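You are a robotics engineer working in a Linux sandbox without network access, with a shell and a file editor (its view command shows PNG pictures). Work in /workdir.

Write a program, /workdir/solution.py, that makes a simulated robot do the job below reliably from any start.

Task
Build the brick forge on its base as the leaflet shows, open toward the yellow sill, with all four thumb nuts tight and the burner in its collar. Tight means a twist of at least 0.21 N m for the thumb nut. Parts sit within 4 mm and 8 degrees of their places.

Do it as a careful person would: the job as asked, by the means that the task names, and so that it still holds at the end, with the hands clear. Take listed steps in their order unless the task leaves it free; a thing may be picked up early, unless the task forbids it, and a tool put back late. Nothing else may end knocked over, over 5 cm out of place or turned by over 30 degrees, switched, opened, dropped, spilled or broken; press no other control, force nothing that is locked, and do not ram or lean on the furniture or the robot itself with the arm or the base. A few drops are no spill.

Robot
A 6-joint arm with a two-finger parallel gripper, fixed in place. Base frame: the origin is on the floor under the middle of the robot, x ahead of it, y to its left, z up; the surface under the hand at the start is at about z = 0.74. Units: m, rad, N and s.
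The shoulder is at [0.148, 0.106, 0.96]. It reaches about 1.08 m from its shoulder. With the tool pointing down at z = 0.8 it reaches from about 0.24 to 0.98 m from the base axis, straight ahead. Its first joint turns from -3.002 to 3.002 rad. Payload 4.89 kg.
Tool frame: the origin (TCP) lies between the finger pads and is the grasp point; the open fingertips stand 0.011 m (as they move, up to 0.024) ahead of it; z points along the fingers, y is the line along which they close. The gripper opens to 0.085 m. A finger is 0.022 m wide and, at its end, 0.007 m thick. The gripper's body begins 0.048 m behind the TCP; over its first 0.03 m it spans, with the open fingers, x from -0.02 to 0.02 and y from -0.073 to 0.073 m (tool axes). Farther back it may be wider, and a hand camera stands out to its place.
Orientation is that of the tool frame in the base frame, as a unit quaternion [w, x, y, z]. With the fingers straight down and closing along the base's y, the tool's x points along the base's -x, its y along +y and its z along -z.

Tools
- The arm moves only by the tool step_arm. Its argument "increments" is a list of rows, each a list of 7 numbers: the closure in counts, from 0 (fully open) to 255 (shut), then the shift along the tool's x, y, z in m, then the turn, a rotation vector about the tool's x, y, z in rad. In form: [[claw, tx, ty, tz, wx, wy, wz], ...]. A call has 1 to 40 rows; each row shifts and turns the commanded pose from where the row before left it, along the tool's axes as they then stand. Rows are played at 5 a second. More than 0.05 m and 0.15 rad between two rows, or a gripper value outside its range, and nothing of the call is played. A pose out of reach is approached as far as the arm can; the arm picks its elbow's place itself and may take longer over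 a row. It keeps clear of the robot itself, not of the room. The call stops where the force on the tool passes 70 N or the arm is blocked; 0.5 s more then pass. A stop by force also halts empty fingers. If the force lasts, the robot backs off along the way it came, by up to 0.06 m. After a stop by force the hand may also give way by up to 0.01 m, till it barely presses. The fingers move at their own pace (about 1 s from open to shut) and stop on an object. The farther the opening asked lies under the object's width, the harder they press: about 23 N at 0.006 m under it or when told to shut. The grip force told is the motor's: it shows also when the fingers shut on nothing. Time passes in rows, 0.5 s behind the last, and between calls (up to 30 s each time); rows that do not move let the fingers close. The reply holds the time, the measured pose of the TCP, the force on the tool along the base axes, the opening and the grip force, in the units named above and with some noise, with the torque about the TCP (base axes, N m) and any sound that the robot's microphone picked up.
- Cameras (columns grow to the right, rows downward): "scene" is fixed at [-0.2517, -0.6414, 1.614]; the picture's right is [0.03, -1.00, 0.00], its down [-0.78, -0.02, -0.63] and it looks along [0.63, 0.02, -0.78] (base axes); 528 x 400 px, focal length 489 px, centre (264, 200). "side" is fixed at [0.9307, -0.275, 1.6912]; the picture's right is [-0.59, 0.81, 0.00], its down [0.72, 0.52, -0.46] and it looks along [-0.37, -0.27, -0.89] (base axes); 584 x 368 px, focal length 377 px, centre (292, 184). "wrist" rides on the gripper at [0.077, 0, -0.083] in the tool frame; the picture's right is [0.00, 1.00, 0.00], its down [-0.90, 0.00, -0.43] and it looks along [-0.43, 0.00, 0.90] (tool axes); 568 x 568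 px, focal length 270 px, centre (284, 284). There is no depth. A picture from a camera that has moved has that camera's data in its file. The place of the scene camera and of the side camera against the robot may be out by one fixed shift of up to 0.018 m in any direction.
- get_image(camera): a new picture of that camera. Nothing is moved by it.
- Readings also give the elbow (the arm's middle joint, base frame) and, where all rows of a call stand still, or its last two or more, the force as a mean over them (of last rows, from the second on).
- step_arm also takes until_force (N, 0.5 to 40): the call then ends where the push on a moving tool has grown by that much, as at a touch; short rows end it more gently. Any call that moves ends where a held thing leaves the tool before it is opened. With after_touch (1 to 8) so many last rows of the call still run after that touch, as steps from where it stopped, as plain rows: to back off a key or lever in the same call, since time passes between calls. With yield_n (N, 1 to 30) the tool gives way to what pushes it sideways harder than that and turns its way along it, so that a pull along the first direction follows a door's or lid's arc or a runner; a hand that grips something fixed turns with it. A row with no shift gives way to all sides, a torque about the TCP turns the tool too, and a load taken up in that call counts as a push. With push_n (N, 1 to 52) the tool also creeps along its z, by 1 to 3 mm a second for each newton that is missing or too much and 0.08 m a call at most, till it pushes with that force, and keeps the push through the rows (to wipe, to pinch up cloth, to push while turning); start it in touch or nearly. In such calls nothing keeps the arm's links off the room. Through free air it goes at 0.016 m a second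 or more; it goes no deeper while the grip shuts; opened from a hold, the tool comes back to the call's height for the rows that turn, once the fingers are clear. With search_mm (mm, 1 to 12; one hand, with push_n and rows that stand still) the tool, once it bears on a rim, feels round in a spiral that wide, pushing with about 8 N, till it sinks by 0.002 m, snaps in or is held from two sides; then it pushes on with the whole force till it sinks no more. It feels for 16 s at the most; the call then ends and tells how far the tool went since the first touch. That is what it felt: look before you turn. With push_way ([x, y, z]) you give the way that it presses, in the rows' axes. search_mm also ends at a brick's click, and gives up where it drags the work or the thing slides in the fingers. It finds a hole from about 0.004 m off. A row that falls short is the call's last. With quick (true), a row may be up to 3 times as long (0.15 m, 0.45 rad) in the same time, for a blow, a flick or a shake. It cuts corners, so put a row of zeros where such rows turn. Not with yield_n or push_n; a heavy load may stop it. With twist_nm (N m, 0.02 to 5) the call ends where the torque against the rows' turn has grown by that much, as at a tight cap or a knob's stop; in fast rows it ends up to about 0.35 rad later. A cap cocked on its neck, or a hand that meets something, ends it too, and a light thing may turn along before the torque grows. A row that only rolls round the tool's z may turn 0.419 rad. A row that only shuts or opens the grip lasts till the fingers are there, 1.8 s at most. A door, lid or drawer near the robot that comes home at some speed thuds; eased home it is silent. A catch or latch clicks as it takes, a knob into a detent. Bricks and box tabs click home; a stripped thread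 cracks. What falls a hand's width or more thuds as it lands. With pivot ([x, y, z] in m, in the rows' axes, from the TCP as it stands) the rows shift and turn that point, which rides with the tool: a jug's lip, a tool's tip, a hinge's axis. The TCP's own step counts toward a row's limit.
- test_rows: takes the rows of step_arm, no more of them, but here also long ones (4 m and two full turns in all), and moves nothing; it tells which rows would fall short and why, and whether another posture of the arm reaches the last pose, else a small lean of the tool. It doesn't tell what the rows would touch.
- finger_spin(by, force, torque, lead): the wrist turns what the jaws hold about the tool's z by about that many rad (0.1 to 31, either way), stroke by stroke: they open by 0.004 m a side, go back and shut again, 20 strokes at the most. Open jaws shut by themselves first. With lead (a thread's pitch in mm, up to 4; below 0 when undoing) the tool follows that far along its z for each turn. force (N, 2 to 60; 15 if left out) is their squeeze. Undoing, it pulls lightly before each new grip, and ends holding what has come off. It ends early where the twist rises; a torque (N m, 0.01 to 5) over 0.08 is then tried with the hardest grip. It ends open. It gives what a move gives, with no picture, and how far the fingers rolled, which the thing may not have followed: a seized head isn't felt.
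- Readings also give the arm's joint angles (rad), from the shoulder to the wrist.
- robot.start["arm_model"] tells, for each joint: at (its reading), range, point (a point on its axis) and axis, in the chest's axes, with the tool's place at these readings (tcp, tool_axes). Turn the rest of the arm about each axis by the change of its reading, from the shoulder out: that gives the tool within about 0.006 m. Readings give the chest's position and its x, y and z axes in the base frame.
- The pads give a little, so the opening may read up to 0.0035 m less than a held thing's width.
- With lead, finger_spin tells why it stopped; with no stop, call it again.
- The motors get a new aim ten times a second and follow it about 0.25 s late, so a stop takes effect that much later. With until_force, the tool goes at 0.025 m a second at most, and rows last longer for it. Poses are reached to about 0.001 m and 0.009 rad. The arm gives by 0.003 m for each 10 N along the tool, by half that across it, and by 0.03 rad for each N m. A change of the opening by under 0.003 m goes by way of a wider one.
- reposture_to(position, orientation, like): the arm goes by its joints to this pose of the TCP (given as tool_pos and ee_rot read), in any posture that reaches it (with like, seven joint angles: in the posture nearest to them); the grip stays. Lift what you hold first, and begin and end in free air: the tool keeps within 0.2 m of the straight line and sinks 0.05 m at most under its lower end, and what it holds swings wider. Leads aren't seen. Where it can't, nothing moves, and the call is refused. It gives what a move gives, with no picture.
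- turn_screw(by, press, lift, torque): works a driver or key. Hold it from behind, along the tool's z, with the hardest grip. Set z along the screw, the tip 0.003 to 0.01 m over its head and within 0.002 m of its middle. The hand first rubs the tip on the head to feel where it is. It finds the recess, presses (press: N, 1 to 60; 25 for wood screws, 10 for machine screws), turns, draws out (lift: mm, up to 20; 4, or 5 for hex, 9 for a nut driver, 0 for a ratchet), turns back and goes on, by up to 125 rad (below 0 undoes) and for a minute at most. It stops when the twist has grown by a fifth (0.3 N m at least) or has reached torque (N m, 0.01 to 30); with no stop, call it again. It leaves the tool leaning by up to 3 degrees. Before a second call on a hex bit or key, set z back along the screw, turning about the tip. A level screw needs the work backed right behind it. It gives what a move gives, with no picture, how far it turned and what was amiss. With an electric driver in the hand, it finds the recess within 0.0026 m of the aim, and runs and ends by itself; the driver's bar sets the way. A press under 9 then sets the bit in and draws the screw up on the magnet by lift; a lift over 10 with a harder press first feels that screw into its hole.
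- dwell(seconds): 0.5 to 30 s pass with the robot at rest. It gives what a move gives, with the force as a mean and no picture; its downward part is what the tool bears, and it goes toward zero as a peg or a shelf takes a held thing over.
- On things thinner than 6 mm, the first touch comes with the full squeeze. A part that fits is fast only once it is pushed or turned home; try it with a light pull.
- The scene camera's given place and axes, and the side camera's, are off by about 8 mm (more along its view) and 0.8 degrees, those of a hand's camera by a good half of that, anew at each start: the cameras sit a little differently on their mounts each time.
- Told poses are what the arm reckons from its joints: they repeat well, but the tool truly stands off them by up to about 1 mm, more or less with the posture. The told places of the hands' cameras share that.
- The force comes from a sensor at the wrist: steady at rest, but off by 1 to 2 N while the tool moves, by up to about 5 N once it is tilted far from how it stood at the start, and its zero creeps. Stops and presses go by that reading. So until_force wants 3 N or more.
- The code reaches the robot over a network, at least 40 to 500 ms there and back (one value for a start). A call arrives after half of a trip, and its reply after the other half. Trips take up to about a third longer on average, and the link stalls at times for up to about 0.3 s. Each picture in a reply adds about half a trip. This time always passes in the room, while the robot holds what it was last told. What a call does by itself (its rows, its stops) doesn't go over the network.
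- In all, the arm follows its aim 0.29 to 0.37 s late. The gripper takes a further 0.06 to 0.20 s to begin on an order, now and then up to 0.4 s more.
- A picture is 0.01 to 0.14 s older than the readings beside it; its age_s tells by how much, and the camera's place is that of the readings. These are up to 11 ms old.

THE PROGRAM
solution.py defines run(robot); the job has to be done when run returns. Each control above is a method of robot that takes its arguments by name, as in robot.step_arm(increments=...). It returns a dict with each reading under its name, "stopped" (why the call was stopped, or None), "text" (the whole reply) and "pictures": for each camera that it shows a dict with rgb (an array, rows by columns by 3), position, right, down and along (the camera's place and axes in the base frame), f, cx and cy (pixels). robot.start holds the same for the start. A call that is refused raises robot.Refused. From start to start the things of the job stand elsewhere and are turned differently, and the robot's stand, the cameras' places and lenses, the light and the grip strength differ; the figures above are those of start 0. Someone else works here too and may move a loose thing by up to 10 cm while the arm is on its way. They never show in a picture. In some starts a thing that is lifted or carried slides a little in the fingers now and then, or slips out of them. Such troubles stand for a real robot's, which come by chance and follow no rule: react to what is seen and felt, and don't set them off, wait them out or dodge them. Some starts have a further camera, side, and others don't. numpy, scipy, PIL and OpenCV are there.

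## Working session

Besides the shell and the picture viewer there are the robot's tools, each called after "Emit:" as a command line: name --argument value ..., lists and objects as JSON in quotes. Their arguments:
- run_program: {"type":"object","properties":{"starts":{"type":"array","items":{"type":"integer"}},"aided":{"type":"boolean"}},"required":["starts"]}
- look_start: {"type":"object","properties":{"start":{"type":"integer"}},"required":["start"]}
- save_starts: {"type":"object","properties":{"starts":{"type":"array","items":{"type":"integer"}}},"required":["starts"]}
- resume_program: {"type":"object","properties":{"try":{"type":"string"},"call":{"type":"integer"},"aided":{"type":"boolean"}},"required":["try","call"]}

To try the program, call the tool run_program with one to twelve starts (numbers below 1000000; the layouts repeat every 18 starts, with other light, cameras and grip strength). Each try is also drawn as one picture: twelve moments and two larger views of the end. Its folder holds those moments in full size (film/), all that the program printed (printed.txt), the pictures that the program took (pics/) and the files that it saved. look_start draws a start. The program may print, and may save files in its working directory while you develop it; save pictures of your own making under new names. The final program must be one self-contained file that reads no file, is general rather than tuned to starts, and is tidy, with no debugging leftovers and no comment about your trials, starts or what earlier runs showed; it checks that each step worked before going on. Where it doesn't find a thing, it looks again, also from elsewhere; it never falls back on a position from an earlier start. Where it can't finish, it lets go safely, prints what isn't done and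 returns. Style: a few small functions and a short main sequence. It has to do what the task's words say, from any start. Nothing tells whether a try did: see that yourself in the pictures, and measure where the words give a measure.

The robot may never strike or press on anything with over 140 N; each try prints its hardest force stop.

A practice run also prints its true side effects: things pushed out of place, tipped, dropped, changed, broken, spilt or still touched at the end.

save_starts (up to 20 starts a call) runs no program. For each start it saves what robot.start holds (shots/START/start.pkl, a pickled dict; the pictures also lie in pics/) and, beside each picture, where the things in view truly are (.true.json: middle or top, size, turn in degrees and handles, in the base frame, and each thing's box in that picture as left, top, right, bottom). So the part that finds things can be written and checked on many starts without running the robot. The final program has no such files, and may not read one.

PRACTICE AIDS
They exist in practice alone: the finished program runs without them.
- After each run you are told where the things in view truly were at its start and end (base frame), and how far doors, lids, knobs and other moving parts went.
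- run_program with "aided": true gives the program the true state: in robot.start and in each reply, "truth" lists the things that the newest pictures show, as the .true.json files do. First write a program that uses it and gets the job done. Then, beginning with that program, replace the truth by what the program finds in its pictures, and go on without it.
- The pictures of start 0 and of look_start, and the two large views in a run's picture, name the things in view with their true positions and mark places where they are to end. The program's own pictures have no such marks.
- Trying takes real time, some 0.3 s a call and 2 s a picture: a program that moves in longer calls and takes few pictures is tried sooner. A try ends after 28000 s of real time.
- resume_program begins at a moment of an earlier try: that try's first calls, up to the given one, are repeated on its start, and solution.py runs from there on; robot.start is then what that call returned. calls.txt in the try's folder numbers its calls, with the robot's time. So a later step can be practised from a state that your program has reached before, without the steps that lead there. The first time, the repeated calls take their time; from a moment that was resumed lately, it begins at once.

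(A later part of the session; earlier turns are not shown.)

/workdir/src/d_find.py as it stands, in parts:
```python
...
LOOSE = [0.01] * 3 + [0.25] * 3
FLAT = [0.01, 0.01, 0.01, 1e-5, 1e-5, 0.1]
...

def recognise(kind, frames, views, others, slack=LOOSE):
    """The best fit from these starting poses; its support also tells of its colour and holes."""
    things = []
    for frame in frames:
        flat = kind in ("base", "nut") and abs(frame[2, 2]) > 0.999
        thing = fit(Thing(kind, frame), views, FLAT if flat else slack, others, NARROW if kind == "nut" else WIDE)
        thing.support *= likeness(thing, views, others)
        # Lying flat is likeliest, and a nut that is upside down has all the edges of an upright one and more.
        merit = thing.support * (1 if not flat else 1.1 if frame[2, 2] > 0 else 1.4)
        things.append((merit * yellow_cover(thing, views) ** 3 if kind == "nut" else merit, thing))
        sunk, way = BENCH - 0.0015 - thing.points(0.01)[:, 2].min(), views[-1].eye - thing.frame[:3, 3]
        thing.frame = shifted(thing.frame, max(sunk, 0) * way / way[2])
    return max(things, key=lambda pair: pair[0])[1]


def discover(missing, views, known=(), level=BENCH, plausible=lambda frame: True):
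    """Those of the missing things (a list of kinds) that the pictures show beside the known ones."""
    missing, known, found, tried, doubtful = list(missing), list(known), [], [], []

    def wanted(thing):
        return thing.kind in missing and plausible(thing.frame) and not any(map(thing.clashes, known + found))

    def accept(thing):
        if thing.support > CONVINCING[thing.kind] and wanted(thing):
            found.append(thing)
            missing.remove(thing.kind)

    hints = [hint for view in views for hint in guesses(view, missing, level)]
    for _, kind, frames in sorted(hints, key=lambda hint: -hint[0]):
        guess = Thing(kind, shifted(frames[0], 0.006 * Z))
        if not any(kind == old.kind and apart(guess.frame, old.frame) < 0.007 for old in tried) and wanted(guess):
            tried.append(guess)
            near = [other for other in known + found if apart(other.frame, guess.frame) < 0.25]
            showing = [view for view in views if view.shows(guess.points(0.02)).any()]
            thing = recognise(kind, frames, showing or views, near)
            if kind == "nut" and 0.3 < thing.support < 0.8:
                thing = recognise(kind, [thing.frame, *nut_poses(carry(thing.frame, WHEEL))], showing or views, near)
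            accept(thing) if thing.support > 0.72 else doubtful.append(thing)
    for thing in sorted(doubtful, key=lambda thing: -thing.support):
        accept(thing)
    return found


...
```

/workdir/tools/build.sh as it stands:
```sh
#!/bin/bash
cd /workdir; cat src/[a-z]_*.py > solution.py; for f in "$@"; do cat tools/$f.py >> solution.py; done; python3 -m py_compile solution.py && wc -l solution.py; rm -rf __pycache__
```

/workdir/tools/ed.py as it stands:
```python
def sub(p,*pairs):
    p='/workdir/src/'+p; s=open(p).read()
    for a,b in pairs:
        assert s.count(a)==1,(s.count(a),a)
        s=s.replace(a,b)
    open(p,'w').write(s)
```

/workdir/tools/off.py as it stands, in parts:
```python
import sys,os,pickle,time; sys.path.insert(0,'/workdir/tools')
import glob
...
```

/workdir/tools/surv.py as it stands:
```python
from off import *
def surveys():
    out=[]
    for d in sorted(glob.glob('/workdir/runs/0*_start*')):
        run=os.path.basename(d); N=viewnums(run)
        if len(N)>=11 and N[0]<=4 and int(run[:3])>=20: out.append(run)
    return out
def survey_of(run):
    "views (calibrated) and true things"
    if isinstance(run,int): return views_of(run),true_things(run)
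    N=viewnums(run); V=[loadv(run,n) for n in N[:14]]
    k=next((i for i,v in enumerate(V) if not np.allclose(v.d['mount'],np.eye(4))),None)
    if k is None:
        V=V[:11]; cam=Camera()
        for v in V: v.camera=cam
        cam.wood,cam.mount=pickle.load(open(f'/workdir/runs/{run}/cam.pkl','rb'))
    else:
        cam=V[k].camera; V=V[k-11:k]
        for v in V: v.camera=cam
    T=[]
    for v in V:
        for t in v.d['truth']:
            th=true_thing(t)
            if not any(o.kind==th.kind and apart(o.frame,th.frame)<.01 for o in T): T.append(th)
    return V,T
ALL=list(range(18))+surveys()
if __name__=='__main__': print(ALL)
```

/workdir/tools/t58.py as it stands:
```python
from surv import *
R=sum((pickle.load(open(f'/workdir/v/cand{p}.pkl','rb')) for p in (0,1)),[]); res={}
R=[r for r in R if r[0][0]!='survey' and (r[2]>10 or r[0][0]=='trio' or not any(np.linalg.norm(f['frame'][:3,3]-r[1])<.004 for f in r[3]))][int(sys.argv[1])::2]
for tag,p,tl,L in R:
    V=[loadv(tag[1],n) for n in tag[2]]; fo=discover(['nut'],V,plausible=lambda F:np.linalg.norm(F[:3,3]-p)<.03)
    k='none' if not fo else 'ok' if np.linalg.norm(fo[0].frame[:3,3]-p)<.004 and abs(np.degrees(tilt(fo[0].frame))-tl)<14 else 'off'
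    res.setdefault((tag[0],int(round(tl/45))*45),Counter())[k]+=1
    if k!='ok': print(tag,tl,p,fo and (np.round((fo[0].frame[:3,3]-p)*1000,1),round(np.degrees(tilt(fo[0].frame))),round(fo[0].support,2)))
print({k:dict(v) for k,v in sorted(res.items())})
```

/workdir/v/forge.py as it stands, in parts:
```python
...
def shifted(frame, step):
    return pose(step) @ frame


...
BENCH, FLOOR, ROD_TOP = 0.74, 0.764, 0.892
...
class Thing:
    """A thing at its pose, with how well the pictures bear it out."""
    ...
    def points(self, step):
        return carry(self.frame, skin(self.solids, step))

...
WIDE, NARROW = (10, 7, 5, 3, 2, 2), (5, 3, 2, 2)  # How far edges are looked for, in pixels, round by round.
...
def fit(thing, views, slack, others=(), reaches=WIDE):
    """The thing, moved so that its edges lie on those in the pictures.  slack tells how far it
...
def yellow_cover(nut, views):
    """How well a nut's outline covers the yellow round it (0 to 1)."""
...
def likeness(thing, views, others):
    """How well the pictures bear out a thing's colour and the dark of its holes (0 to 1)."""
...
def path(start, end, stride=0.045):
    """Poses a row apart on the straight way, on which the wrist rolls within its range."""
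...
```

View /workdir/v/m.png

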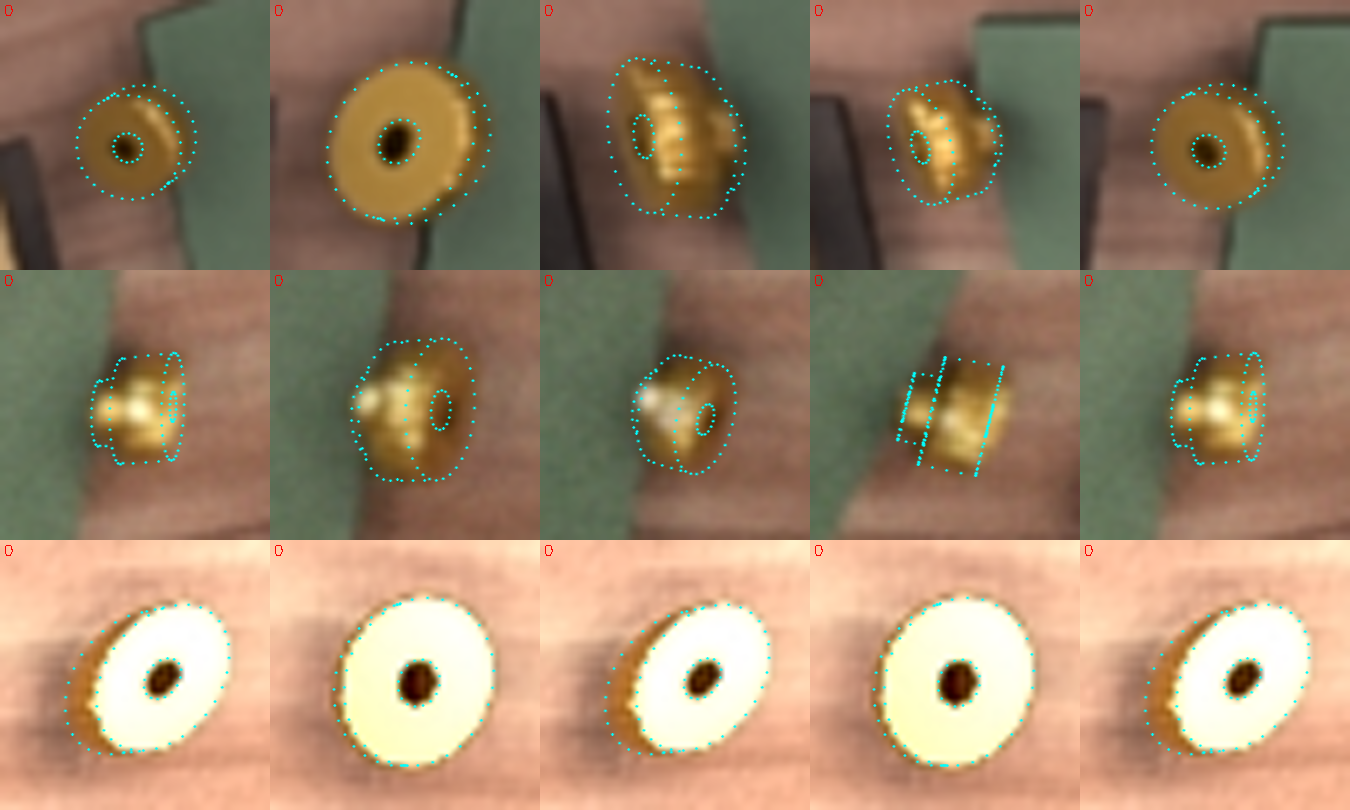

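```bash
cd /workdir && cat > /tmp/e1.py <<'E'
import sys; sys.path.insert(0,'/workdir/tools')
from ed import sub
s=open('/workdir/src/d_find.py').read()
a=s.index('def recognise'); b=s.index('def discover')
s=s[:a]+'''def recognise(kind, frames, views, others, slack=LOOSE):
    """The best fit from these starting poses; its support also tells of its colour and holes."""
    ranked = []
    for frame in frames:
        flat = kind in ("base", "nut") and abs(frame[2, 2]) > 0.999
        thing = fit(Thing(kind, frame), views, FLAT if flat else slack, others, NARROW if kind == "nut" else WIDE)
        alike = likeness(thing, views, others)
        merit = thing.support = thing.support * alike
        if kind == "nut":
            # Lying flat is likeliest, and a nut that is upside down has all the edges of an upright one and more.
            cover = yellow_cover(thing, views)
            merit *= cover ** 3 * (1 if not flat else 1.1 if frame[2, 2] > 0 else 1.4)
            thing.support = max(thing.support, (thing.support + alike * cover) / 2)
        sunk, way = BENCH - 0.0015 - thing.points(0.01)[:, 2].min(), views[-1].eye - thing.frame[:3, 3]
        thing.frame = shifted(thing.frame, max(sunk, 0) * way / way[2])
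        ranked.append((merit, thing))
    return max(ranked, key=lambda pair: pair[0])[1]


'''+s[b:]
open('/workdir/src/d_find.py','w').write(s)
E
python3 /tmp/e1.py; cd tools; cat t14.py | head -30; (python3 t58.py 0 > /tmp/o0 & python3 t58.py 1 >/tmp/o1; wait); cat /tmp/o0 /tmp/o1 | sed 's/np.float64//g; s/array//g'; (python3 t45.py 1 0 1 start30 start35 start71 > /tmp/o0 & python3 t45.py 1 0 1 start60 start63 start43 start38  >/tmp/o1; wait); cat /tmp/o0 /tmp/o1
```

```text
from off import *
from PIL import Image
ln=lambda T:np.degrees(np.pi-tilt(T))
def txt(o): return f'{o.thing.kind[:3]}{o.cost:.0f}'+(f'/{ln(o.thing.frame@o.grip.take):.0f},{ln(o.goal@o.grip.hold):.0f}' if ln(o.thing.frame@o.grip.take)+ln(o.goal@o.grip.hold)>15 else '')
for s in map(int,sys.argv[1:]):
    old=pickle.load(open(f'/workdir/v/bench{s}.pkl','rb')); t0=time.time(); out=[]
    bench=Bench(old.base,old.leaflet); bench.loose=old.loose; bench.ground.note(views_of(s)[:7],bench.others())
    H=bench.relief().heights; im=cv2.applyColorMap((np.sqrt((H-BENCH).clip(0,.3)/.3)*255).astype('u1'),cv2.COLORMAP_TURBO)[::-1,::-1,::-1]
    M=cv2.getRotationMatrix2D((400,400),-np.degrees(bearing(bench.desk[:3,0])),1); Image.fromarray(cv2.warpAffine(np.ascontiguousarray(im),M,(800,800),flags=0)[230:660,70:730]).save(f'/workdir/v/relief{s}.png')
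    for sl in SLOTS:
        for k in range(5):
            try: o,direct=choose(bench,sl)
            except Trouble as e: out.append(f'{sl.kind} XXX {e}'); break
            bench.loose.remove(o.thing)
            out.append(f'{"" if direct else "STAGE "}'+txt(o))
            if direct: break
            bench.loose.append(Thing(o.thing.kind,o.goal))
        bench.built[sl]=Thing(sl.kind,sl.places[0])
    print(s,round(time.time()-t0),' '.join(out),flush=True)
('pair', '022_start30', [700, 703]) 50 [ 0.758 -0.302  0.753] (([-4.9, -0.3,  5.4]), 48, (0.62))
{('pair', 0): {'ok': 1}, ('pair', 45): {'ok': 3, 'off': 1}, ('pair', 90): {'ok': 14}, ('pair', 180): {'ok': 10}, ('trio', 0): {'ok': 8}, ('trio', 90): {'ok': 6}, ('trio', 180): {'ok': 1}}
('pair', '022_start35', [341, 344]) 0 [0.784 0.005 0.748] []
('pair', '024_start40', [694, 697]) 180 [ 0.245 -0.422  0.748] (([ 2.5, -0.8, -1.5]), 0, (0.8))
{('pair', 0): {'none': 1, 'ok': 2}, ('pair', 45): {'ok': 3}, ('pair', 90): {'ok': 18}, ('pair', 180): {'ok': 5, 'off': 1}, ('trio', 0): {'ok': 4}, ('trio', 45): {'ok': 2}, ('trio', 90): {'ok': 4}, ('trio', 180): {'ok': 3}}
022_start35 76 L4.48 base 0.72   bare 1.00 missing [] false [] low []
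024_start30 43 L4.66 base 0.74   bare 1.00 missing [] false [('nut', 0.51)] low [('nut', 0.51)]
025_start71 66 L4.34 base 0.74   bare 1.00 missing [] false [] low [('burner', 0.58)]
022_start38 41 L4.72 base 0.70   bare 1.00 missing [] false [] low []
024_start43 36 L4.81 base 0.77   bare 1.00 missing ['nut'] false [] low []
025_start60 35 L4.65 base 0.74   bare 1.00 missing [] false [] low []
026_start60 35 L4.66 base 0.74   bare 1.00 missing [] false [] low []
026_start63 47 L4.74 base 0.67   bare 1.00 missing [] false [] low [('burner', 0.62)]
```

```bash
cd /workdir && sed -i 's/if kind == "nut" and 0.3 < thing.support < 0.8:/if kind == "nut" and thing.support > 0.3:/' src/d_find.py; cd tools; (python3 t58.py 0 > /tmp/o0 & python3 t58.py 1 >/tmp/o1; wait); cat /tmp/o0 /tmp/o1 | sed 's/np.float64//g; s/array//g'; (python3 t14.py 0 1 2 3 4 5 6 7 8 > /tmp/o0 & python3 t14.py 9 10 11 12 13 14 15 16 17 >/tmp/o1; wait); cat /tmp/o0 /tmp/o1
```

```text
('pair', '022_start30', [700, 703]) 50 [ 0.758 -0.302  0.753] (([-4.9, -0.3,  5.4]), 48, (0.62))
{('pair', 0): {'ok': 1}, ('pair', 45): {'ok': 3, 'off': 1}, ('pair', 90): {'ok': 14}, ('pair', 180): {'ok': 10}, ('trio', 0): {'ok': 8}, ('trio', 90): {'ok': 6}, ('trio', 180): {'ok': 1}}
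('pair', '022_start35', [341, 344]) 0 [0.784 0.005 0.748] []
{('pair', 0): {'none': 1, 'ok': 2}, ('pair', 45): {'ok': 3}, ('pair', 90): {'ok': 18}, ('pair', 180): {'ok': 6}, ('trio', 0): {'ok': 4}, ('trio', 45): {'ok': 2}, ('trio', 90): {'ok': 4}, ('trio', 180): {'ok': 3}}
0 24 lon7/10,10 sho5 sho5 med1 med12/29,20 pla1 lon1 sho1 sho3/10,10 roo5/20,20 nut0 nut0 nut0 nut0 bur0
1 19 STAGE sho1 STAGE nut21/3,50 lon8/10,10 sho5 sho5 med2 med1 pla1 lon1 sho1 sho7/20,20 roo5/20,20 nut0 nut0 nut0 nut1/18,0 bur10/31,30
2 14 lon15/10,10 sho5 sho5 med1 med1 pla1 lon1 sho1 sho1 roo2/10,10 nut0 nut0 nut0 STAGE nut7/34,20 nut0 bur5/21,20
3 14 lon8/10,10 sho5 sho5 med1 med1 pla1 lon1 sho1 sho1 roo0 nut0 nut0 nut10 STAGE nut2/8,10 nut0 bur0
4 13 lon8/10,10 sho4 sho4 med1 med1 pla3 lon1 sho1 sho1 roo0 nut0 nut0 nut0 STAGE nut2/13,10 nut0 bur2/12,10
5 9 lon8/6,10 sho4 sho4 med1 med1 pla1 lon1 sho1 sho1 roo0 nut0 nut0 nut0 nut0 bur0
6 26 lon8/10,10 sho5 sho18/20,20 med1 med1 pla1 lon1 sho1 sho9/10,10 roo2/10,10 nut0 nut0 nut0 STAGE nut2/10,10 nut0 bur0
7 5 lon8/10,10 sho5 sho5 med1 med3 pla1 lon6/10,10 sho1 sho1 roo2/10,10 nut0 nut0 nut0 nut0 bur0
8 11 STAGE pla1 lon7/10,10 sho5 sho5 med1 med1 pla1 lon1 sho1 sho1 roo0 nut0 nut0 nut12 STAGE nut2/9,10 nut0 bur0
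9 24 lon8/10,10 sho5 sho5 med1 med3 pla1 lon1 sho1 sho6/20,20 roo0 nut0 nut0 nut0 nut0 bur2/11,10
10 7 lon8/10,10 sho5 sho5 med1 med1 pla1 lon3/10,10 sho1 sho1 roo0 nut0 nut0 nut0 nut0 bur0
11 12 lon8/10,10 sho5 sho17/30,30 med1 med1 pla1 lon1 sho1 sho2 roo0 nut0 nut0 nut0 nut9 bur0
12 17 lon8/10,10 sho4 sho4 med1 med1 pla1 lon1 sho1 sho6/19,20 roo5/20,20 nut0 nut0 nut0 STAGE nut9/32,20 nut0 bur2/11,10
13 8 lon10/10,10 sho5 sho5 med1 med1 pla1 lon1 sho1 sho1 roo2/10,10 nut0 nut0 nut0 nut7/44,0 bur0
14 16 lon7/10,10 sho4 sho5 med1 med2 pla1 lon1 sho1 sho1 roo0 nut0 nut0 nut0 nut0 STAGE bur18 bur20/51,40
15 17 lon8/10,10 sho5 sho5 med1 med1 pla1 lon1 sho4 sho6/20,20 roo0 nut0 nut0 nut0 STAGE nut2/9,10 nut0 bur0
16 9 lon15/10,10 sho5 sho5 med1 med1 pla1 lon3 sho1 sho1 roo0 nut0 nut0 nut0 nut0 bur0
17 9 lon8/10,10 sho5 sho5 med1 med1 pla1 lon7 sho3/10,10 sho6/20,20 roo0 nut0 nut0 nut0 nut1 bur22/52,40
```

```bash
cd /workdir && tools/build.sh debug && mkdir -p v/src_028 && cp src/*.py v/src_028/
```

```text
1386 solution.py
```

Emit:
run_program --starts '[72,73,74,75,78,80,84,86,87,89,43,46]' --aided true

```text
start 72: the program ran to its end; ended at 1803 s after 574 calls; force stops 0; side effects: none; picture: runs/028_start72/film.png
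truly, at the start (base frame, m): forge base middle [0.523, -0.642, 0.816], turned 136.0 degrees; long brick middle [0.769, -0.466, 0.765], turned -45.0 degrees; short brick middle [0.119, -0.941, 0.756], turned 127.0 degrees; short brick middle [0.348, -0.695, 0.764], turned 86.0 degrees; medium brick middle [0.886, -0.423, 0.762], turned -46.0 degrees; medium brick middle [0.742, -0.535, 0.765], turned -44.0 degrees; plain brick middle [0.133, -0.769, 0.761], turned 3.0 degrees; long brick middle [0.725, -0.316, 0.765], turned -50.0 degrees; short brick middle [0.296, -0.558, 0.756], turned 48.0 degrees; short brick middle [0.578, -0.444, 0.765], turned 129.0 degrees; forge roof middle [0.363, -0.915, 0.785], turned -135.0 degrees; gas burner middle [0.211, -0.635, 0.801], turned 51.0 degrees; thumb nut middle [0.445, -0.457, 0.748], turned -46.0 degrees; thumb nut middle [0.733, -0.188, 0.748], turned -23.0 degrees; thumb nut middle [0.586, -0.294, 0.748], turned 7.0 degrees; thumb nut middle [0.514, -0.339, 0.748], turned -165.0 degrees
truly, at the end (base frame, m): forge base middle [0.523, -0.642, 0.816], turned 136.0 degrees; long brick middle [0.48, -0.688, 0.78], turned -44.0 degrees; short brick middle [0.471, -0.579, 0.844], turned -135.0 degrees; short brick middle [0.588, -0.693, 0.78], turned -134.0 degrees; medium brick middle [0.458, -0.591, 0.812], turned -135.0 degrees; medium brick middle [0.575, -0.706, 0.812], turned -134.0 degrees; plain brick middle [0.48, -0.686, 0.812], turned 136.0 degrees; long brick middle [0.48, -0.687, 0.844], turned -44.0 degrees; short brick middle [0.471, -0.579, 0.78], turned -135.0 degrees; short brick middle [0.588, -0.694, 0.844], turned -135.0 degrees; forge roof middle [0.516, -0.65, 0.886], turned -44.0 degrees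; gas burner middle [0.516, -0.65, 0.927], turned 80.0 degrees; thumb nut middle [0.538, -0.744, 0.89], turned -79.0 degrees; thumb nut middle [0.421, -0.629, 0.89], turned -103.0 degrees; thumb nut middle [0.611, -0.67, 0.89], turned -25.0 degrees; thumb nut middle [0.494, -0.555, 0.89], turned 165.0 degrees
The forge is built.
real 2961 cpu 111 began 04:01

start 73: the program ran to its end; ended at 2191 s after 817 calls; force stops 0; side effects: none; picture: runs/028_start73/film.png
truly, at the start (base frame, m): forge base middle [0.447, -0.667, 0.816], turned -135.0 degrees; long brick middle [0.733, -0.501, 0.765], turned -45.0 degrees; short brick middle [0.53, -0.781, 0.756], turned 35.0 degrees; short brick middle [0.04, -0.953, 0.756], turned -129.0 degrees; medium brick middle [0.658, -0.619, 0.765], turned -45.0 degrees; medium brick middle [0.706, -0.571, 0.765], turned -44.0 degrees; plain brick middle [0.257, -0.798, 0.765], turned 21.0 degrees; long brick middle [0.772, -0.412, 0.765], turned -45.0 degrees; short brick middle [0.499, -0.374, 0.756], turned 56.0 degrees; short brick middle [0.585, -0.415, 0.765], turned -128.0 degrees; forge roof middle [0.328, -0.95, 0.785], turned -135.0 degrees; gas burner middle [0.103, -1.017, 0.801], turned 170.0 degrees; thumb nut middle [0.578, -0.306, 0.748], turned -149.0 degrees; thumb nut middle [0.487, -0.505, 0.753], turned -15.0 degrees; thumb nut middle [0.691, -0.223, 0.748], turned 130.0 degrees; thumb nut middle [0.532, -0.206, 0.748], turned -135.0 degrees
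truly, at the end (base frame, m): forge base middle [0.447, -0.666, 0.816], turned -135.0 degrees; long brick middle [0.491, -0.71, 0.844], turned -135.0 degrees; short brick middle [0.5, -0.603, 0.844], turned -46.0 degrees; short brick middle [0.382, -0.718, 0.844], turned -45.0 degrees; medium brick middle [0.396, -0.732, 0.812], turned -45.0 degrees; medium brick middle [0.513, -0.615, 0.812], turned -45.0 degrees; plain brick middle [0.489, -0.709, 0.795], turned 43.0 degrees; long brick middle [0.772, -0.412, 0.765], turned -45.0 degrees; short brick middle [0.384, -0.718, 0.78], turned -46.0 degrees; short brick middle [0.5, -0.603, 0.78], turned -44.0 degrees; forge roof middle [0.455, -0.673, 0.886], turned -135.0 degrees; gas burner middle [0.455, -0.673, 0.927], turned -175.0 degrees; thumb nut middle [0.476, -0.579, 0.89], turned -168.0 degrees; thumb nut middle [0.36, -0.695, 0.89], turned 28.0 degrees; thumb nut middle [0.549, -0.652, 0.89], turned 44.0 degrees; thumb nut middle [0.433, -0.768, 0.89], turned 142.0 degrees
The forge is built.
real 3482 cpu 401 began 04:01

start 74: the program ran to its end; ended at 1757 s after 556 calls; force stops 0; side effects: none; picture: runs/028_start74/film.png
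truly, at the start (base frame, m): forge base middle [0.463, -0.698, 0.816], turned -136.0 degrees; long brick middle [0.698, -0.466, 0.765], turned -45.0 degrees; short brick middle [0.016, -0.863, 0.762], turned 9.0 degrees; short brick middle [0.164, -0.558, 0.756], turned 168.0 degrees; medium brick middle [0.282, -0.55, 0.756], turned 124.0 degrees; medium brick middle [0.671, -0.535, 0.765], turned -44.0 degrees; plain brick middle [0.08, -0.705, 0.756], turned -136.0 degrees; long brick middle [0.782, -0.475, 0.765], turned -46.0 degrees; short brick middle [0.527, -0.455, 0.765], turned -86.0 degrees; short brick middle [0.446, -0.337, 0.756], turned -105.0 degrees; forge roof middle [0.293, -0.915, 0.785], turned -135.0 degrees; gas burner middle [0.062, -0.955, 0.801], turned 106.0 degrees; thumb nut middle [0.822, -0.385, 0.748], turned 130.0 degrees; thumb nut middle [0.604, -0.358, 0.757], turned 89.0 degrees; thumb nut middle [0.608, -0.262, 0.753], turned -151.0 degrees; thumb nut middle [0.356, -0.452, 0.748], turned -161.0 degrees
truly, at the end (base frame, m): forge base middle [0.463, -0.698, 0.816], turned -136.0 degrees; long brick middle [0.507, -0.744, 0.78], turned -136.0 degrees; short brick middle [0.398, -0.75, 0.844], turned -46.0 degrees; short brick middle [0.516, -0.635, 0.844], turned -46.0 degrees; medium brick middle [0.411, -0.763, 0.812], turned 133.0 degrees; medium brick middle [0.529, -0.648, 0.812], turned -46.0 degrees; plain brick middle [0.507, -0.742, 0.812], turned -136.0 degrees; long brick middle [0.506, -0.743, 0.844], turned -136.0 degrees; short brick middle [0.516, -0.635, 0.78], turned -47.0 degrees; short brick middle [0.398, -0.749, 0.78], turned -46.0 degrees; forge roof middle [0.47, -0.706, 0.886], turned -136.0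 degrees; gas burner middle [0.47, -0.706, 0.927], turned 121.0 degrees; thumb nut middle [0.375, -0.725, 0.89], turned 59.0 degrees; thumb nut middle [0.447, -0.8, 0.89], turned 11.0 degrees; thumb nut middle [0.493, -0.611, 0.89], turned 164.0 degrees; thumb nut middle [0.565, -0.686, 0.89], turned 163.0 degrees
The forge is built.
real 2902 cpu 102 began 04:01

start 75: the program ran to its end; ended at 1539 s after 521 calls; force stops 0; side effects: none; picture: runs/028_start75/film.png
truly, at the start (base frame, m): forge base middle [0.62, -0.065, 0.816], turned -95.0 degrees; long brick middle [0.723, 0.264, 0.765], turned 0.0 degrees; short brick middle [0.584, -0.318, 0.765], turned 0.0 degrees; short brick middle [0.594, -0.392, 0.765], turned 177.0 degrees; medium brick middle [0.787, 0.068, 0.763], turned 103.0 degrees; medium brick middle [0.753, 0.196, 0.765], turned 1.0 degrees; plain brick middle [0.569, -0.542, 0.761], turned -135.0 degrees; long brick middle [0.763, 0.357, 0.765], turned 173.0 degrees; short brick middle [0.567, 0.187, 0.765], turned 72.0 degrees; short brick middle [0.506, 0.407, 0.756], turned -170.0 degrees; forge roof middle [0.751, -0.36, 0.785], turned -91.0 degrees; gas burner middle [0.458, -0.232, 0.801], turned 76.0 degrees; thumb nut middle [0.642, 0.196, 0.757], turned 135.0 degrees; thumb nut middle [0.474, 0.039, 0.748], turned 164.0 degrees; thumb nut middle [0.641, 0.108, 0.757], turned 142.0 degrees; thumb nut middle [0.475, 0.204, 0.748], turned -130.0 degrees
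truly, at the end (base frame, m): forge base middle [0.62, -0.065, 0.816], turned -95.0 degrees; long brick middle [0.682, -0.07, 0.78], turned -95.0 degrees; short brick middle [0.619, 0.017, 0.78], turned -5.0 degrees; short brick middle [0.618, 0.017, 0.844], turned -5.0 degrees; medium brick middle [0.623, -0.147, 0.812], turned 175.0 degrees; medium brick middle [0.636, 0.016, 0.812], turned -5.0 degrees; plain brick middle [0.682, -0.07, 0.812], turned -95.0 degrees; long brick middle [0.682, -0.071, 0.844], turned 85.0 degrees; short brick middle [0.605, -0.146, 0.78], turned -5.0 degrees; short brick middle [0.604, -0.146, 0.844], turned -5.0 degrees; forge roof middle [0.629, -0.066, 0.886], turned -95.0 degrees; gas burner middle [0.629, -0.066, 0.927], turned 105.0 degrees; thumb nut middle [0.689, 0.011, 0.89], turned 97.0 degrees; thumb nut middle [0.585, 0.02, 0.89], turned 123.0 degrees; thumb nut middle [0.675, -0.152, 0.89], turned 136.0 degrees; thumb nut middle [0.571, -0.143, 0.89], turned 153.0 degrees
The forge is built.
real 2725 cpu 100 began 04:00

start 78: the program ran to its end; ended at 1682 s after 621 calls; force stops 0; side effects: none; picture: runs/028_start78/film.png
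truly, at the start (base frame, m): forge base middle [0.505, -0.588, 0.816], turned 48.0 degrees; long brick middle [0.804, -0.431, 0.765], turned -45.0 degrees; short brick middle [0.306, -0.62, 0.763], turned -55.0 degrees; short brick middle [0.333, -0.471, 0.756], turned 83.0 degrees; medium brick middle [0.729, -0.548, 0.765], turned -45.0 degrees; medium brick middle [0.777, -0.5, 0.765], turned -44.0 degrees; plain brick middle [0.103, -0.815, 0.762], turned -139.0 degrees; long brick middle [0.731, -0.163, 0.756], turned 135.0 degrees; short brick middle [0.522, -0.235, 0.756], turned 20.0 degrees; short brick middle [0.605, -0.452, 0.765], turned 116.0 degrees; forge roof middle [0.377, -0.88, 0.785], turned -141.0 degrees; gas burner middle [0.367, -0.688, 0.81], turned 139.0 degrees; thumb nut middle [0.88, -0.385, 0.757], turned -142.0 degrees; thumb nut middle [0.754, -0.305, 0.757], turned 165.0 degrees; thumb nut middle [0.649, -0.18, 0.748], turned -6.0 degrees; thumb nut middle [0.925, -0.356, 0.748], turned 59.0 degrees
truly, at the end (base frame, m): forge base middle [0.505, -0.588, 0.816], turned 48.0 degrees; long brick middle [0.459, -0.547, 0.78], turned -132.0 degrees; short brick middle [0.457, -0.655, 0.78], turned 138.0 degrees; short brick middle [0.566, -0.534, 0.78], turned 138.0 degrees; medium brick middle [0.554, -0.52, 0.812], turned -42.0 degrees; medium brick middle [0.444, -0.643, 0.812], turned -42.0 degrees; plain brick middle [0.459, -0.546, 0.812], turned -132.0 degrees; long brick middle [0.459, -0.546, 0.844], turned 48.0 degrees; short brick middle [0.457, -0.655, 0.844], turned 138.0 degrees; short brick middle [0.568, -0.533, 0.844], turned 138.0 degrees; forge roof middle [0.498, -0.581, 0.886], turned -133.0 degrees;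 gas burner middle [0.498, -0.581, 0.927], turned 162.0 degrees; thumb nut middle [0.591, -0.555, 0.89], turned 145.0 degrees; thumb nut middle [0.514, -0.486, 0.89], turned 88.0 degrees; thumb nut middle [0.404, -0.608, 0.89], turned -84.0 degrees; thumb nut middle [0.482, -0.677, 0.89], turned -69.0 degrees
The forge is built.
real 3017 cpu 124 began 04:00

start 80: the program ran to its end; ended at 1755 s after 575 calls; force stops 0; side effects: none; picture: runs/028_start80/film.png
truly, at the start (base frame, m): forge base middle [0.638, -0.005, 0.816], turned -90.0 degrees; long brick middle [0.723, 0.314, 0.765], turned 0.0 degrees; short brick middle [0.556, -0.501, 0.756], turned 16.0 degrees; short brick middle [0.498, -0.171, 0.762], turned 9.0 degrees; medium brick middle [0.753, 0.178, 0.765], turned 0.0 degrees; medium brick middle [0.753, 0.246, 0.765], turned 1.0 degrees; plain brick middle [0.789, -0.054, 0.756], turned -94.0 degrees; long brick middle [0.75, 0.385, 0.765], turned -8.0 degrees; short brick middle [0.474, 0.306, 0.756], turned -100.0 degrees; short brick middle [0.46, 0.14, 0.756], turned -170.0 degrees; forge roof middle [0.754, -0.29, 0.785], turned -90.0 degrees; gas burner middle [0.44, -0.327, 0.801], turned 149.0 degrees; thumb nut middle [0.461, 0.074, 0.748], turned 56.0 degrees; thumb nut middle [0.608, 0.2, 0.757], turned 151.0 degrees; thumb nut middle [0.496, 0.428, 0.748], turned 72.0 degrees; thumb nut middle [0.422, 0.202, 0.748], turned -104.0 degrees
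truly, at the end (base frame, m): forge base middle [0.638, -0.005, 0.816], turned -90.0 degrees; long brick middle [0.7, -0.005, 0.78], turned -89.0 degrees; short brick middle [0.63, -0.087, 0.78], turned 0.0 degrees; short brick middle [0.63, 0.077, 0.78], turned 0.0 degrees; medium brick middle [0.647, 0.078, 0.812], turned 0.0 degrees; medium brick middle [0.647, -0.087, 0.812], turned 0.0 degrees; plain brick middle [0.7, -0.004, 0.812], turned -90.0 degrees; long brick middle [0.7, -0.005, 0.844], turned -90.0 degrees; short brick middle [0.629, 0.078, 0.844], turned 0.0 degrees; short brick middle [0.63, -0.087, 0.844], turned 0.0 degrees; forge roof middle [0.648, -0.005, 0.886], turned -90.0 degrees; gas burner middle [0.647, -0.005, 0.927], turned 180.0 degrees; thumb nut middle [0.595, 0.077, 0.89], turned 27.0 degrees; thumb nut middle [0.699, 0.077, 0.89], turned 114.0 degrees; thumb nut middle [0.596, -0.087, 0.89], turned -20.0 degrees; thumb nut middle [0.7, -0.087, 0.89], turned 180.0 degrees
The forge is built.
real 2857 cpu 111 began 04:00

start 84: the program ran to its end; ended at 1550 s after 524 calls; force stops 0; side effects: none; picture: runs/028_start84/film.png
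truly, at the start (base frame, m): forge base middle [0.478, -0.643, 0.816], turned -133.0 degrees; long brick middle [0.769, -0.466, 0.765], turned -45.0 degrees; short brick middle [0.106, -0.947, 0.756], turned -56.0 degrees; short brick middle [0.247, -0.606, 0.756], turned 33.0 degrees; medium brick middle [0.694, -0.584, 0.765], turned -45.0 degrees; medium brick middle [0.635, -0.269, 0.762], turned 80.0 degrees; plain brick middle [0.224, -0.764, 0.765], turned -177.0 degrees; long brick middle [0.853, -0.456, 0.765], turned -49.0 degrees; short brick middle [0.575, -0.465, 0.765], turned -44.0 degrees; short brick middle [0.647, -0.442, 0.765], turned -52.0 degrees; forge roof middle [0.363, -0.915, 0.785], turned -135.0 degrees; gas burner middle [0.236, -0.901, 0.81], turned 53.0 degrees; thumb nut middle [0.508, -0.401, 0.748], turned 90.0 degrees; thumb nut middle [0.449, -0.481, 0.748], turned 113.0 degrees; thumb nut middle [0.758, -0.302, 0.753], turned -36.0 degrees; thumb nut middle [0.476, -0.268, 0.748], turned -133.0 degrees
truly, at the end (base frame, m): forge base middle [0.477, -0.643, 0.816], turned -133.0 degrees; long brick middle [0.522, -0.684, 0.78], turned -133.0 degrees; short brick middle [0.415, -0.696, 0.844], turned -43.0 degrees; short brick middle [0.527, -0.577, 0.844], turned -43.0 degrees; medium brick middle [0.542, -0.589, 0.812], turned -43.0 degrees; medium brick middle [0.429, -0.71, 0.812], turned 136.0 degrees; plain brick middle [0.522, -0.685, 0.812], turned -134.0 degrees; long brick middle [0.522, -0.686, 0.844], turned -134.0 degrees; short brick middle [0.527, -0.576, 0.78], turned -43.0 degrees; short brick middle [0.415, -0.697, 0.78], turned -43.0 degrees; forge roof middle [0.484, -0.65, 0.886], turned -134.0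 degrees; gas burner middle [0.484, -0.65, 0.927], turned 90.0 degrees; thumb nut middle [0.466, -0.745, 0.89], turned 65.0 degrees; thumb nut middle [0.579, -0.625, 0.89], turned 85.0 degrees; thumb nut middle [0.503, -0.554, 0.89], turned -165.0 degrees; thumb nut middle [0.391, -0.673, 0.89], turned 149.0 degrees
The forge is built.
real 2932 cpu 108 began 04:01

start 86: the program ran to its end; ended at 1670 s after 611 calls; force stops 0; side effects: none; picture: runs/028_start86/film.png
truly, at the start (base frame, m): forge base middle [0.485, -0.557, 0.816], turned -139.0 degrees; long brick middle [0.733, -0.36, 0.765], turned -45.0 degrees; short brick middle [0.188, -0.498, 0.756], turned 107.0 degrees; short brick middle [0.263, -0.395, 0.756], turned 1.0 degrees; medium brick middle [0.658, -0.477, 0.765], turned -45.0 degrees; medium brick middle [0.741, -0.462, 0.765], turned 126.0 degrees; plain brick middle [0.234, -0.692, 0.765], turned 49.0 degrees; long brick middle [0.725, -0.21, 0.765], turned -39.0 degrees; short brick middle [0.54, -0.359, 0.765], turned -44.0 degrees; short brick middle [0.385, -0.297, 0.756], turned -103.0 degrees; forge roof middle [0.328, -0.809, 0.785], turned -135.0 degrees; gas burner middle [0.082, -0.842, 0.755], turned 125.0 degrees; thumb nut middle [0.581, -0.042, 0.748], turned 174.0 degrees; thumb nut middle [0.583, -0.159, 0.748], turned 17.0 degrees; thumb nut middle [0.433, -0.201, 0.748], turned 104.0 degrees; thumb nut middle [0.616, -0.209, 0.757], turned -46.0 degrees
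truly, at the end (base frame, m): forge base middle [0.485, -0.557, 0.816], turned -139.0 degrees; long brick middle [0.525, -0.604, 0.844], turned -140.0 degrees; short brick middle [0.418, -0.604, 0.844], turned -49.0 degrees; short brick middle [0.418, -0.604, 0.78], turned -50.0 degrees; medium brick middle [0.554, -0.511, 0.812], turned -49.0 degrees; medium brick middle [0.429, -0.618, 0.812], turned 130.0 degrees; plain brick middle [0.525, -0.604, 0.812], turned 40.0 degrees; long brick middle [0.526, -0.604, 0.78], turned -139.0 degrees; short brick middle [0.542, -0.497, 0.844], turned -50.0 degrees; short brick middle [0.543, -0.497, 0.78], turned -49.0 degrees; forge roof middle [0.492, -0.564, 0.886], turned -140.0 degrees; gas burner middle [0.491, -0.564, 0.927], turned -148.0 degrees; thumb nut middle [0.463, -0.657, 0.89], turned 101.0 degrees; thumb nut middle [0.395, -0.578, 0.89], turned -52.0 degrees; thumb nut middle [0.587, -0.55, 0.89], turned 62.0 degrees; thumb nut middle [0.52, -0.471, 0.89], turned -80.0 degrees
The forge is built.
real 2826 cpu 110 began 04:01

start 87: the program ran to its end; ended at 1878 s after 604 calls; force stops 0; side effects: none; picture: runs/028_start87/film.png
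truly, at the start (base frame, m): forge base middle [0.377, -0.596, 0.816], turned -135.0 degrees; long brick middle [0.662, -0.431, 0.765], turned -45.0 degrees; short brick middle [-0.071, -0.852, 0.756], turned -173.0 degrees; short brick middle [0.001, -0.768, 0.762], turned 137.0 degrees; medium brick middle [0.573, -0.635, 0.762], turned 44.0 degrees; medium brick middle [0.636, -0.5, 0.765], turned -44.0 degrees; plain brick middle [0.147, -0.757, 0.765], turned 0.0 degrees; long brick middle [0.711, -0.383, 0.765], turned -45.0 degrees; short brick middle [0.489, -0.46, 0.765], turned -89.0 degrees; short brick middle [0.227, -0.449, 0.756], turned 138.0 degrees; forge roof middle [0.257, -0.88, 0.785], turned -135.0 degrees; gas burner middle [0.114, -0.876, 0.81], turned 139.0 degrees; thumb nut middle [0.673, -0.252, 0.748], turned -6.0 degrees; thumb nut middle [0.64, -0.161, 0.748], turned -22.0 degrees; thumb nut middle [0.413, -0.154, 0.748], turned 89.0 degrees; thumb nut middle [0.537, -0.386, 0.757], turned 174.0 degrees
truly, at the end (base frame, m): forge base middle [0.377, -0.596, 0.816], turned -135.0 degrees; long brick middle [0.421, -0.64, 0.844], turned -135.0 degrees; short brick middle [0.312, -0.647, 0.844], turned -45.0 degrees; short brick middle [0.428, -0.531, 0.844], turned -45.0 degrees; medium brick middle [0.327, -0.661, 0.812], turned 135.0 degrees; medium brick middle [0.442, -0.544, 0.812], turned -45.0 degrees; plain brick middle [0.42, -0.639, 0.812], turned 45.0 degrees; long brick middle [0.419, -0.64, 0.78], turned -135.0 degrees; short brick middle [0.428, -0.532, 0.78], turned -45.0 degrees; short brick middle [0.312, -0.648, 0.78], turned -45.0 degrees; forge roof middle [0.383, -0.603, 0.886], turned -136.0 degrees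; gas burner middle [0.383, -0.603, 0.927], turned 157.0 degrees; thumb nut middle [0.362, -0.698, 0.89], turned -129.0 degrees; thumb nut middle [0.478, -0.582, 0.89], turned -100.0 degrees; thumb nut middle [0.405, -0.508, 0.89], turned 15.0 degrees; thumb nut middle [0.289, -0.624, 0.89], turned 111.0 degrees
The forge is built.
real 3105 cpu 107 began 04:00

start 89: the program ran to its end; ended at 1529 s after 534 calls; force stops 0; side effects: none; picture: runs/028_start89/film.png
truly, at the start (base frame, m): forge base middle [0.639, -0.056, 0.816], turned -85.0 degrees; long brick middle [0.685, 0.398, 0.756], turned -177.0 degrees; short brick middle [0.62, -0.32, 0.765], turned 119.0 degrees; short brick middle [0.484, -0.286, 0.761], turned 161.0 degrees; medium brick middle [0.753, 0.128, 0.765], turned 0.0 degrees; medium brick middle [0.7, 0.227, 0.765], turned 3.0 degrees; plain brick middle [0.591, -0.533, 0.756], turned -2.0 degrees; long brick middle [0.723, 0.332, 0.765], turned 0.0 degrees; short brick middle [0.44, -0.059, 0.756], turned -116.0 degrees; short brick middle [0.442, 0.095, 0.756], turned -25.0 degrees; forge roof middle [0.754, -0.34, 0.785], turned -90.0 degrees; gas burner middle [0.462, -0.433, 0.757], turned 90.0 degrees; thumb nut middle [0.446, 0.368, 0.748], turned 92.0 degrees; thumb nut middle [0.559, 0.191, 0.757], turned -32.0 degrees; thumb nut middle [0.466, 0.174, 0.748], turned -24.0 degrees; thumb nut middle [0.784, 0.005, 0.748], turned -98.0 degrees
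truly, at the end (base frame, m): forge base middle [0.638, -0.056, 0.816], turned -86.0 degrees; long brick middle [0.7, -0.051, 0.844], turned 94.0 degrees; short brick middle [0.636, -0.139, 0.78], turned 4.0 degrees; short brick middle [0.623, 0.026, 0.78], turned 5.0 degrees; medium brick middle [0.642, 0.027, 0.812], turned 4.0 degrees; medium brick middle [0.655, -0.137, 0.812], turned 4.0 degrees; plain brick middle [0.699, -0.051, 0.812], turned -86.0 degrees; long brick middle [0.7, -0.052, 0.78], turned -85.0 degrees; short brick middle [0.635, -0.139, 0.844], turned 5.0 degrees; short brick middle [0.622, 0.026, 0.844], turned 4.0 degrees; forge roof middle [0.648, -0.055, 0.886], turned -86.0 degrees; gas burner middle [0.647, -0.055, 0.927], turned -158.0 degrees; thumb nut middle [0.694, 0.03, 0.89], turned 15.0 degrees; thumb nut middle [0.603, -0.141, 0.89], turned -102.0 degrees; thumb nut middle [0.706, -0.133, 0.89], turned -91.0 degrees; thumb nut middle [0.59, 0.022, 0.89], turned 22.0 degrees
The forge is built.
real 2691 cpu 97 began 04:00

start 43: the program ran to its end; ended at 1596 s after 566 calls; force stops 0; side effects: none; picture: runs/028_start43/film.png
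truly, at the start (base frame, m): forge base middle [0.547, -0.618, 0.816], turned -130.0 degrees; long brick middle [0.804, -0.431, 0.765], turned -45.0 degrees; short brick middle [0.219, -0.665, 0.761], turned 121.0 degrees; short brick middle [0.281, -0.548, 0.756], turned -134.0 degrees; medium brick middle [0.729, -0.548, 0.765], turned -45.0 degrees; medium brick middle [0.777, -0.5, 0.765], turned -44.0 degrees; plain brick middle [0.148, -0.767, 0.762], turned -6.0 degrees; long brick middle [0.928, -0.433, 0.765], turned 134.0 degrees; short brick middle [0.506, -0.295, 0.756], turned -112.0 degrees; short brick middle [0.631, -0.392, 0.765], turned 71.0 degrees; forge roof middle [0.399, -0.88, 0.785], turned -135.0 degrees; gas burner middle [0.228, -0.875, 0.81], turned 55.0 degrees; thumb nut middle [0.617, -0.277, 0.748], turned 137.0 degrees; thumb nut middle [0.603, -0.115, 0.748], turned -137.0 degrees; thumb nut middle [0.853, -0.276, 0.748], turned -132.0 degrees; thumb nut middle [0.399, -0.504, 0.748], turned -169.0 degrees
truly, at the end (base frame, m): forge base middle [0.546, -0.618, 0.816], turned -130.0 degrees; long brick middle [0.594, -0.658, 0.78], turned -130.0 degrees; short brick middle [0.486, -0.675, 0.844], turned -41.0 degrees; short brick middle [0.594, -0.55, 0.78], turned -40.0 degrees; medium brick middle [0.5, -0.687, 0.812], turned -40.0 degrees; medium brick middle [0.608, -0.562, 0.812], turned -40.0 degrees; plain brick middle [0.594, -0.657, 0.812], turned -130.0 degrees; long brick middle [0.593, -0.659, 0.844], turned 50.0 degrees; short brick middle [0.487, -0.675, 0.78], turned -40.0 degrees; short brick middle [0.593, -0.55, 0.844], turned -41.0 degrees; forge roof middle [0.554, -0.625, 0.886], turned -130.0 degrees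; gas burner middle [0.554, -0.624, 0.927], turned 76.0 degrees; thumb nut middle [0.54, -0.721, 0.89], turned 70.0 degrees; thumb nut middle [0.461, -0.653, 0.89], turned 155.0 degrees; thumb nut middle [0.567, -0.528, 0.89], turned -157.0 degrees; thumb nut middle [0.647, -0.596, 0.89], turned 164.0 degrees
The forge is built.
real 2804 cpu 110 began 04:00

start 46: the program ran to its end; ended at 2205 s after 654 calls; force stops 0; side effects: none; picture: runs/028_start46/film.png
truly, at the start (base frame, m): forge base middle [0.503, -0.579, 0.816], turned -130.0 degrees; long brick middle [0.769, -0.395, 0.765], turned -45.0 degrees; short brick middle [0.123, -0.747, 0.764], turned -85.0 degrees; short brick middle [0.263, -0.72, 0.765], turned 20.0 degrees; medium brick middle [0.694, -0.513, 0.765], turned -45.0 degrees; medium brick middle [0.742, -0.465, 0.765], turned -44.0 degrees; plain brick middle [0.237, -0.548, 0.756], turned -169.0 degrees; long brick middle [0.902, -0.395, 0.765], turned 125.0 degrees; short brick middle [0.599, -0.36, 0.765], turned 42.0 degrees; short brick middle [0.505, -0.23, 0.756], turned -74.0 degrees; forge roof middle [0.363, -0.844, 0.785], turned -135.0 degrees; gas burner middle [0.174, -0.895, 0.801], turned 96.0 degrees; thumb nut middle [0.662, -0.12, 0.748], turned 32.0 degrees; thumb nut middle [0.62, -0.18, 0.748], turned 151.0 degrees; thumb nut middle [0.453, -0.348, 0.748], turned 149.0 degrees; thumb nut middle [0.784, -0.195, 0.748], turned -166.0 degrees
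truly, at the end (base frame, m): forge base middle [0.503, -0.579, 0.816], turned -130.0 degrees; long brick middle [0.551, -0.619, 0.78], turned -130.0 degrees; short brick middle [0.549, -0.511, 0.844], turned -41.0 degrees; short brick middle [0.443, -0.636, 0.844], turned -40.0 degrees; medium brick middle [0.457, -0.648, 0.812], turned -40.0 degrees; medium brick middle [0.563, -0.522, 0.812], turned -40.0 degrees; plain brick middle [0.55, -0.619, 0.812], turned -130.0 degrees; long brick middle [0.55, -0.619, 0.844], turned 49.0 degrees; short brick middle [0.444, -0.637, 0.78], turned -40.0 degrees; short brick middle [0.549, -0.511, 0.78], turned -39.0 degrees; forge roof middle [0.511, -0.585, 0.886], turned -131.0 degrees; gas burner middle [0.511, -0.585, 0.927], turned 121.0 degrees; thumb nut middle [0.498, -0.682, 0.89], turned -38.0 degrees; thumb nut middle [0.418, -0.615, 0.89], turned 81.0 degrees; thumb nut middle [0.603, -0.556, 0.89], turned 121.0 degrees; thumb nut middle [0.523, -0.489, 0.89], turned 109.0 degrees
The forge is built.
real 3829 cpu 120 began 04:00
```

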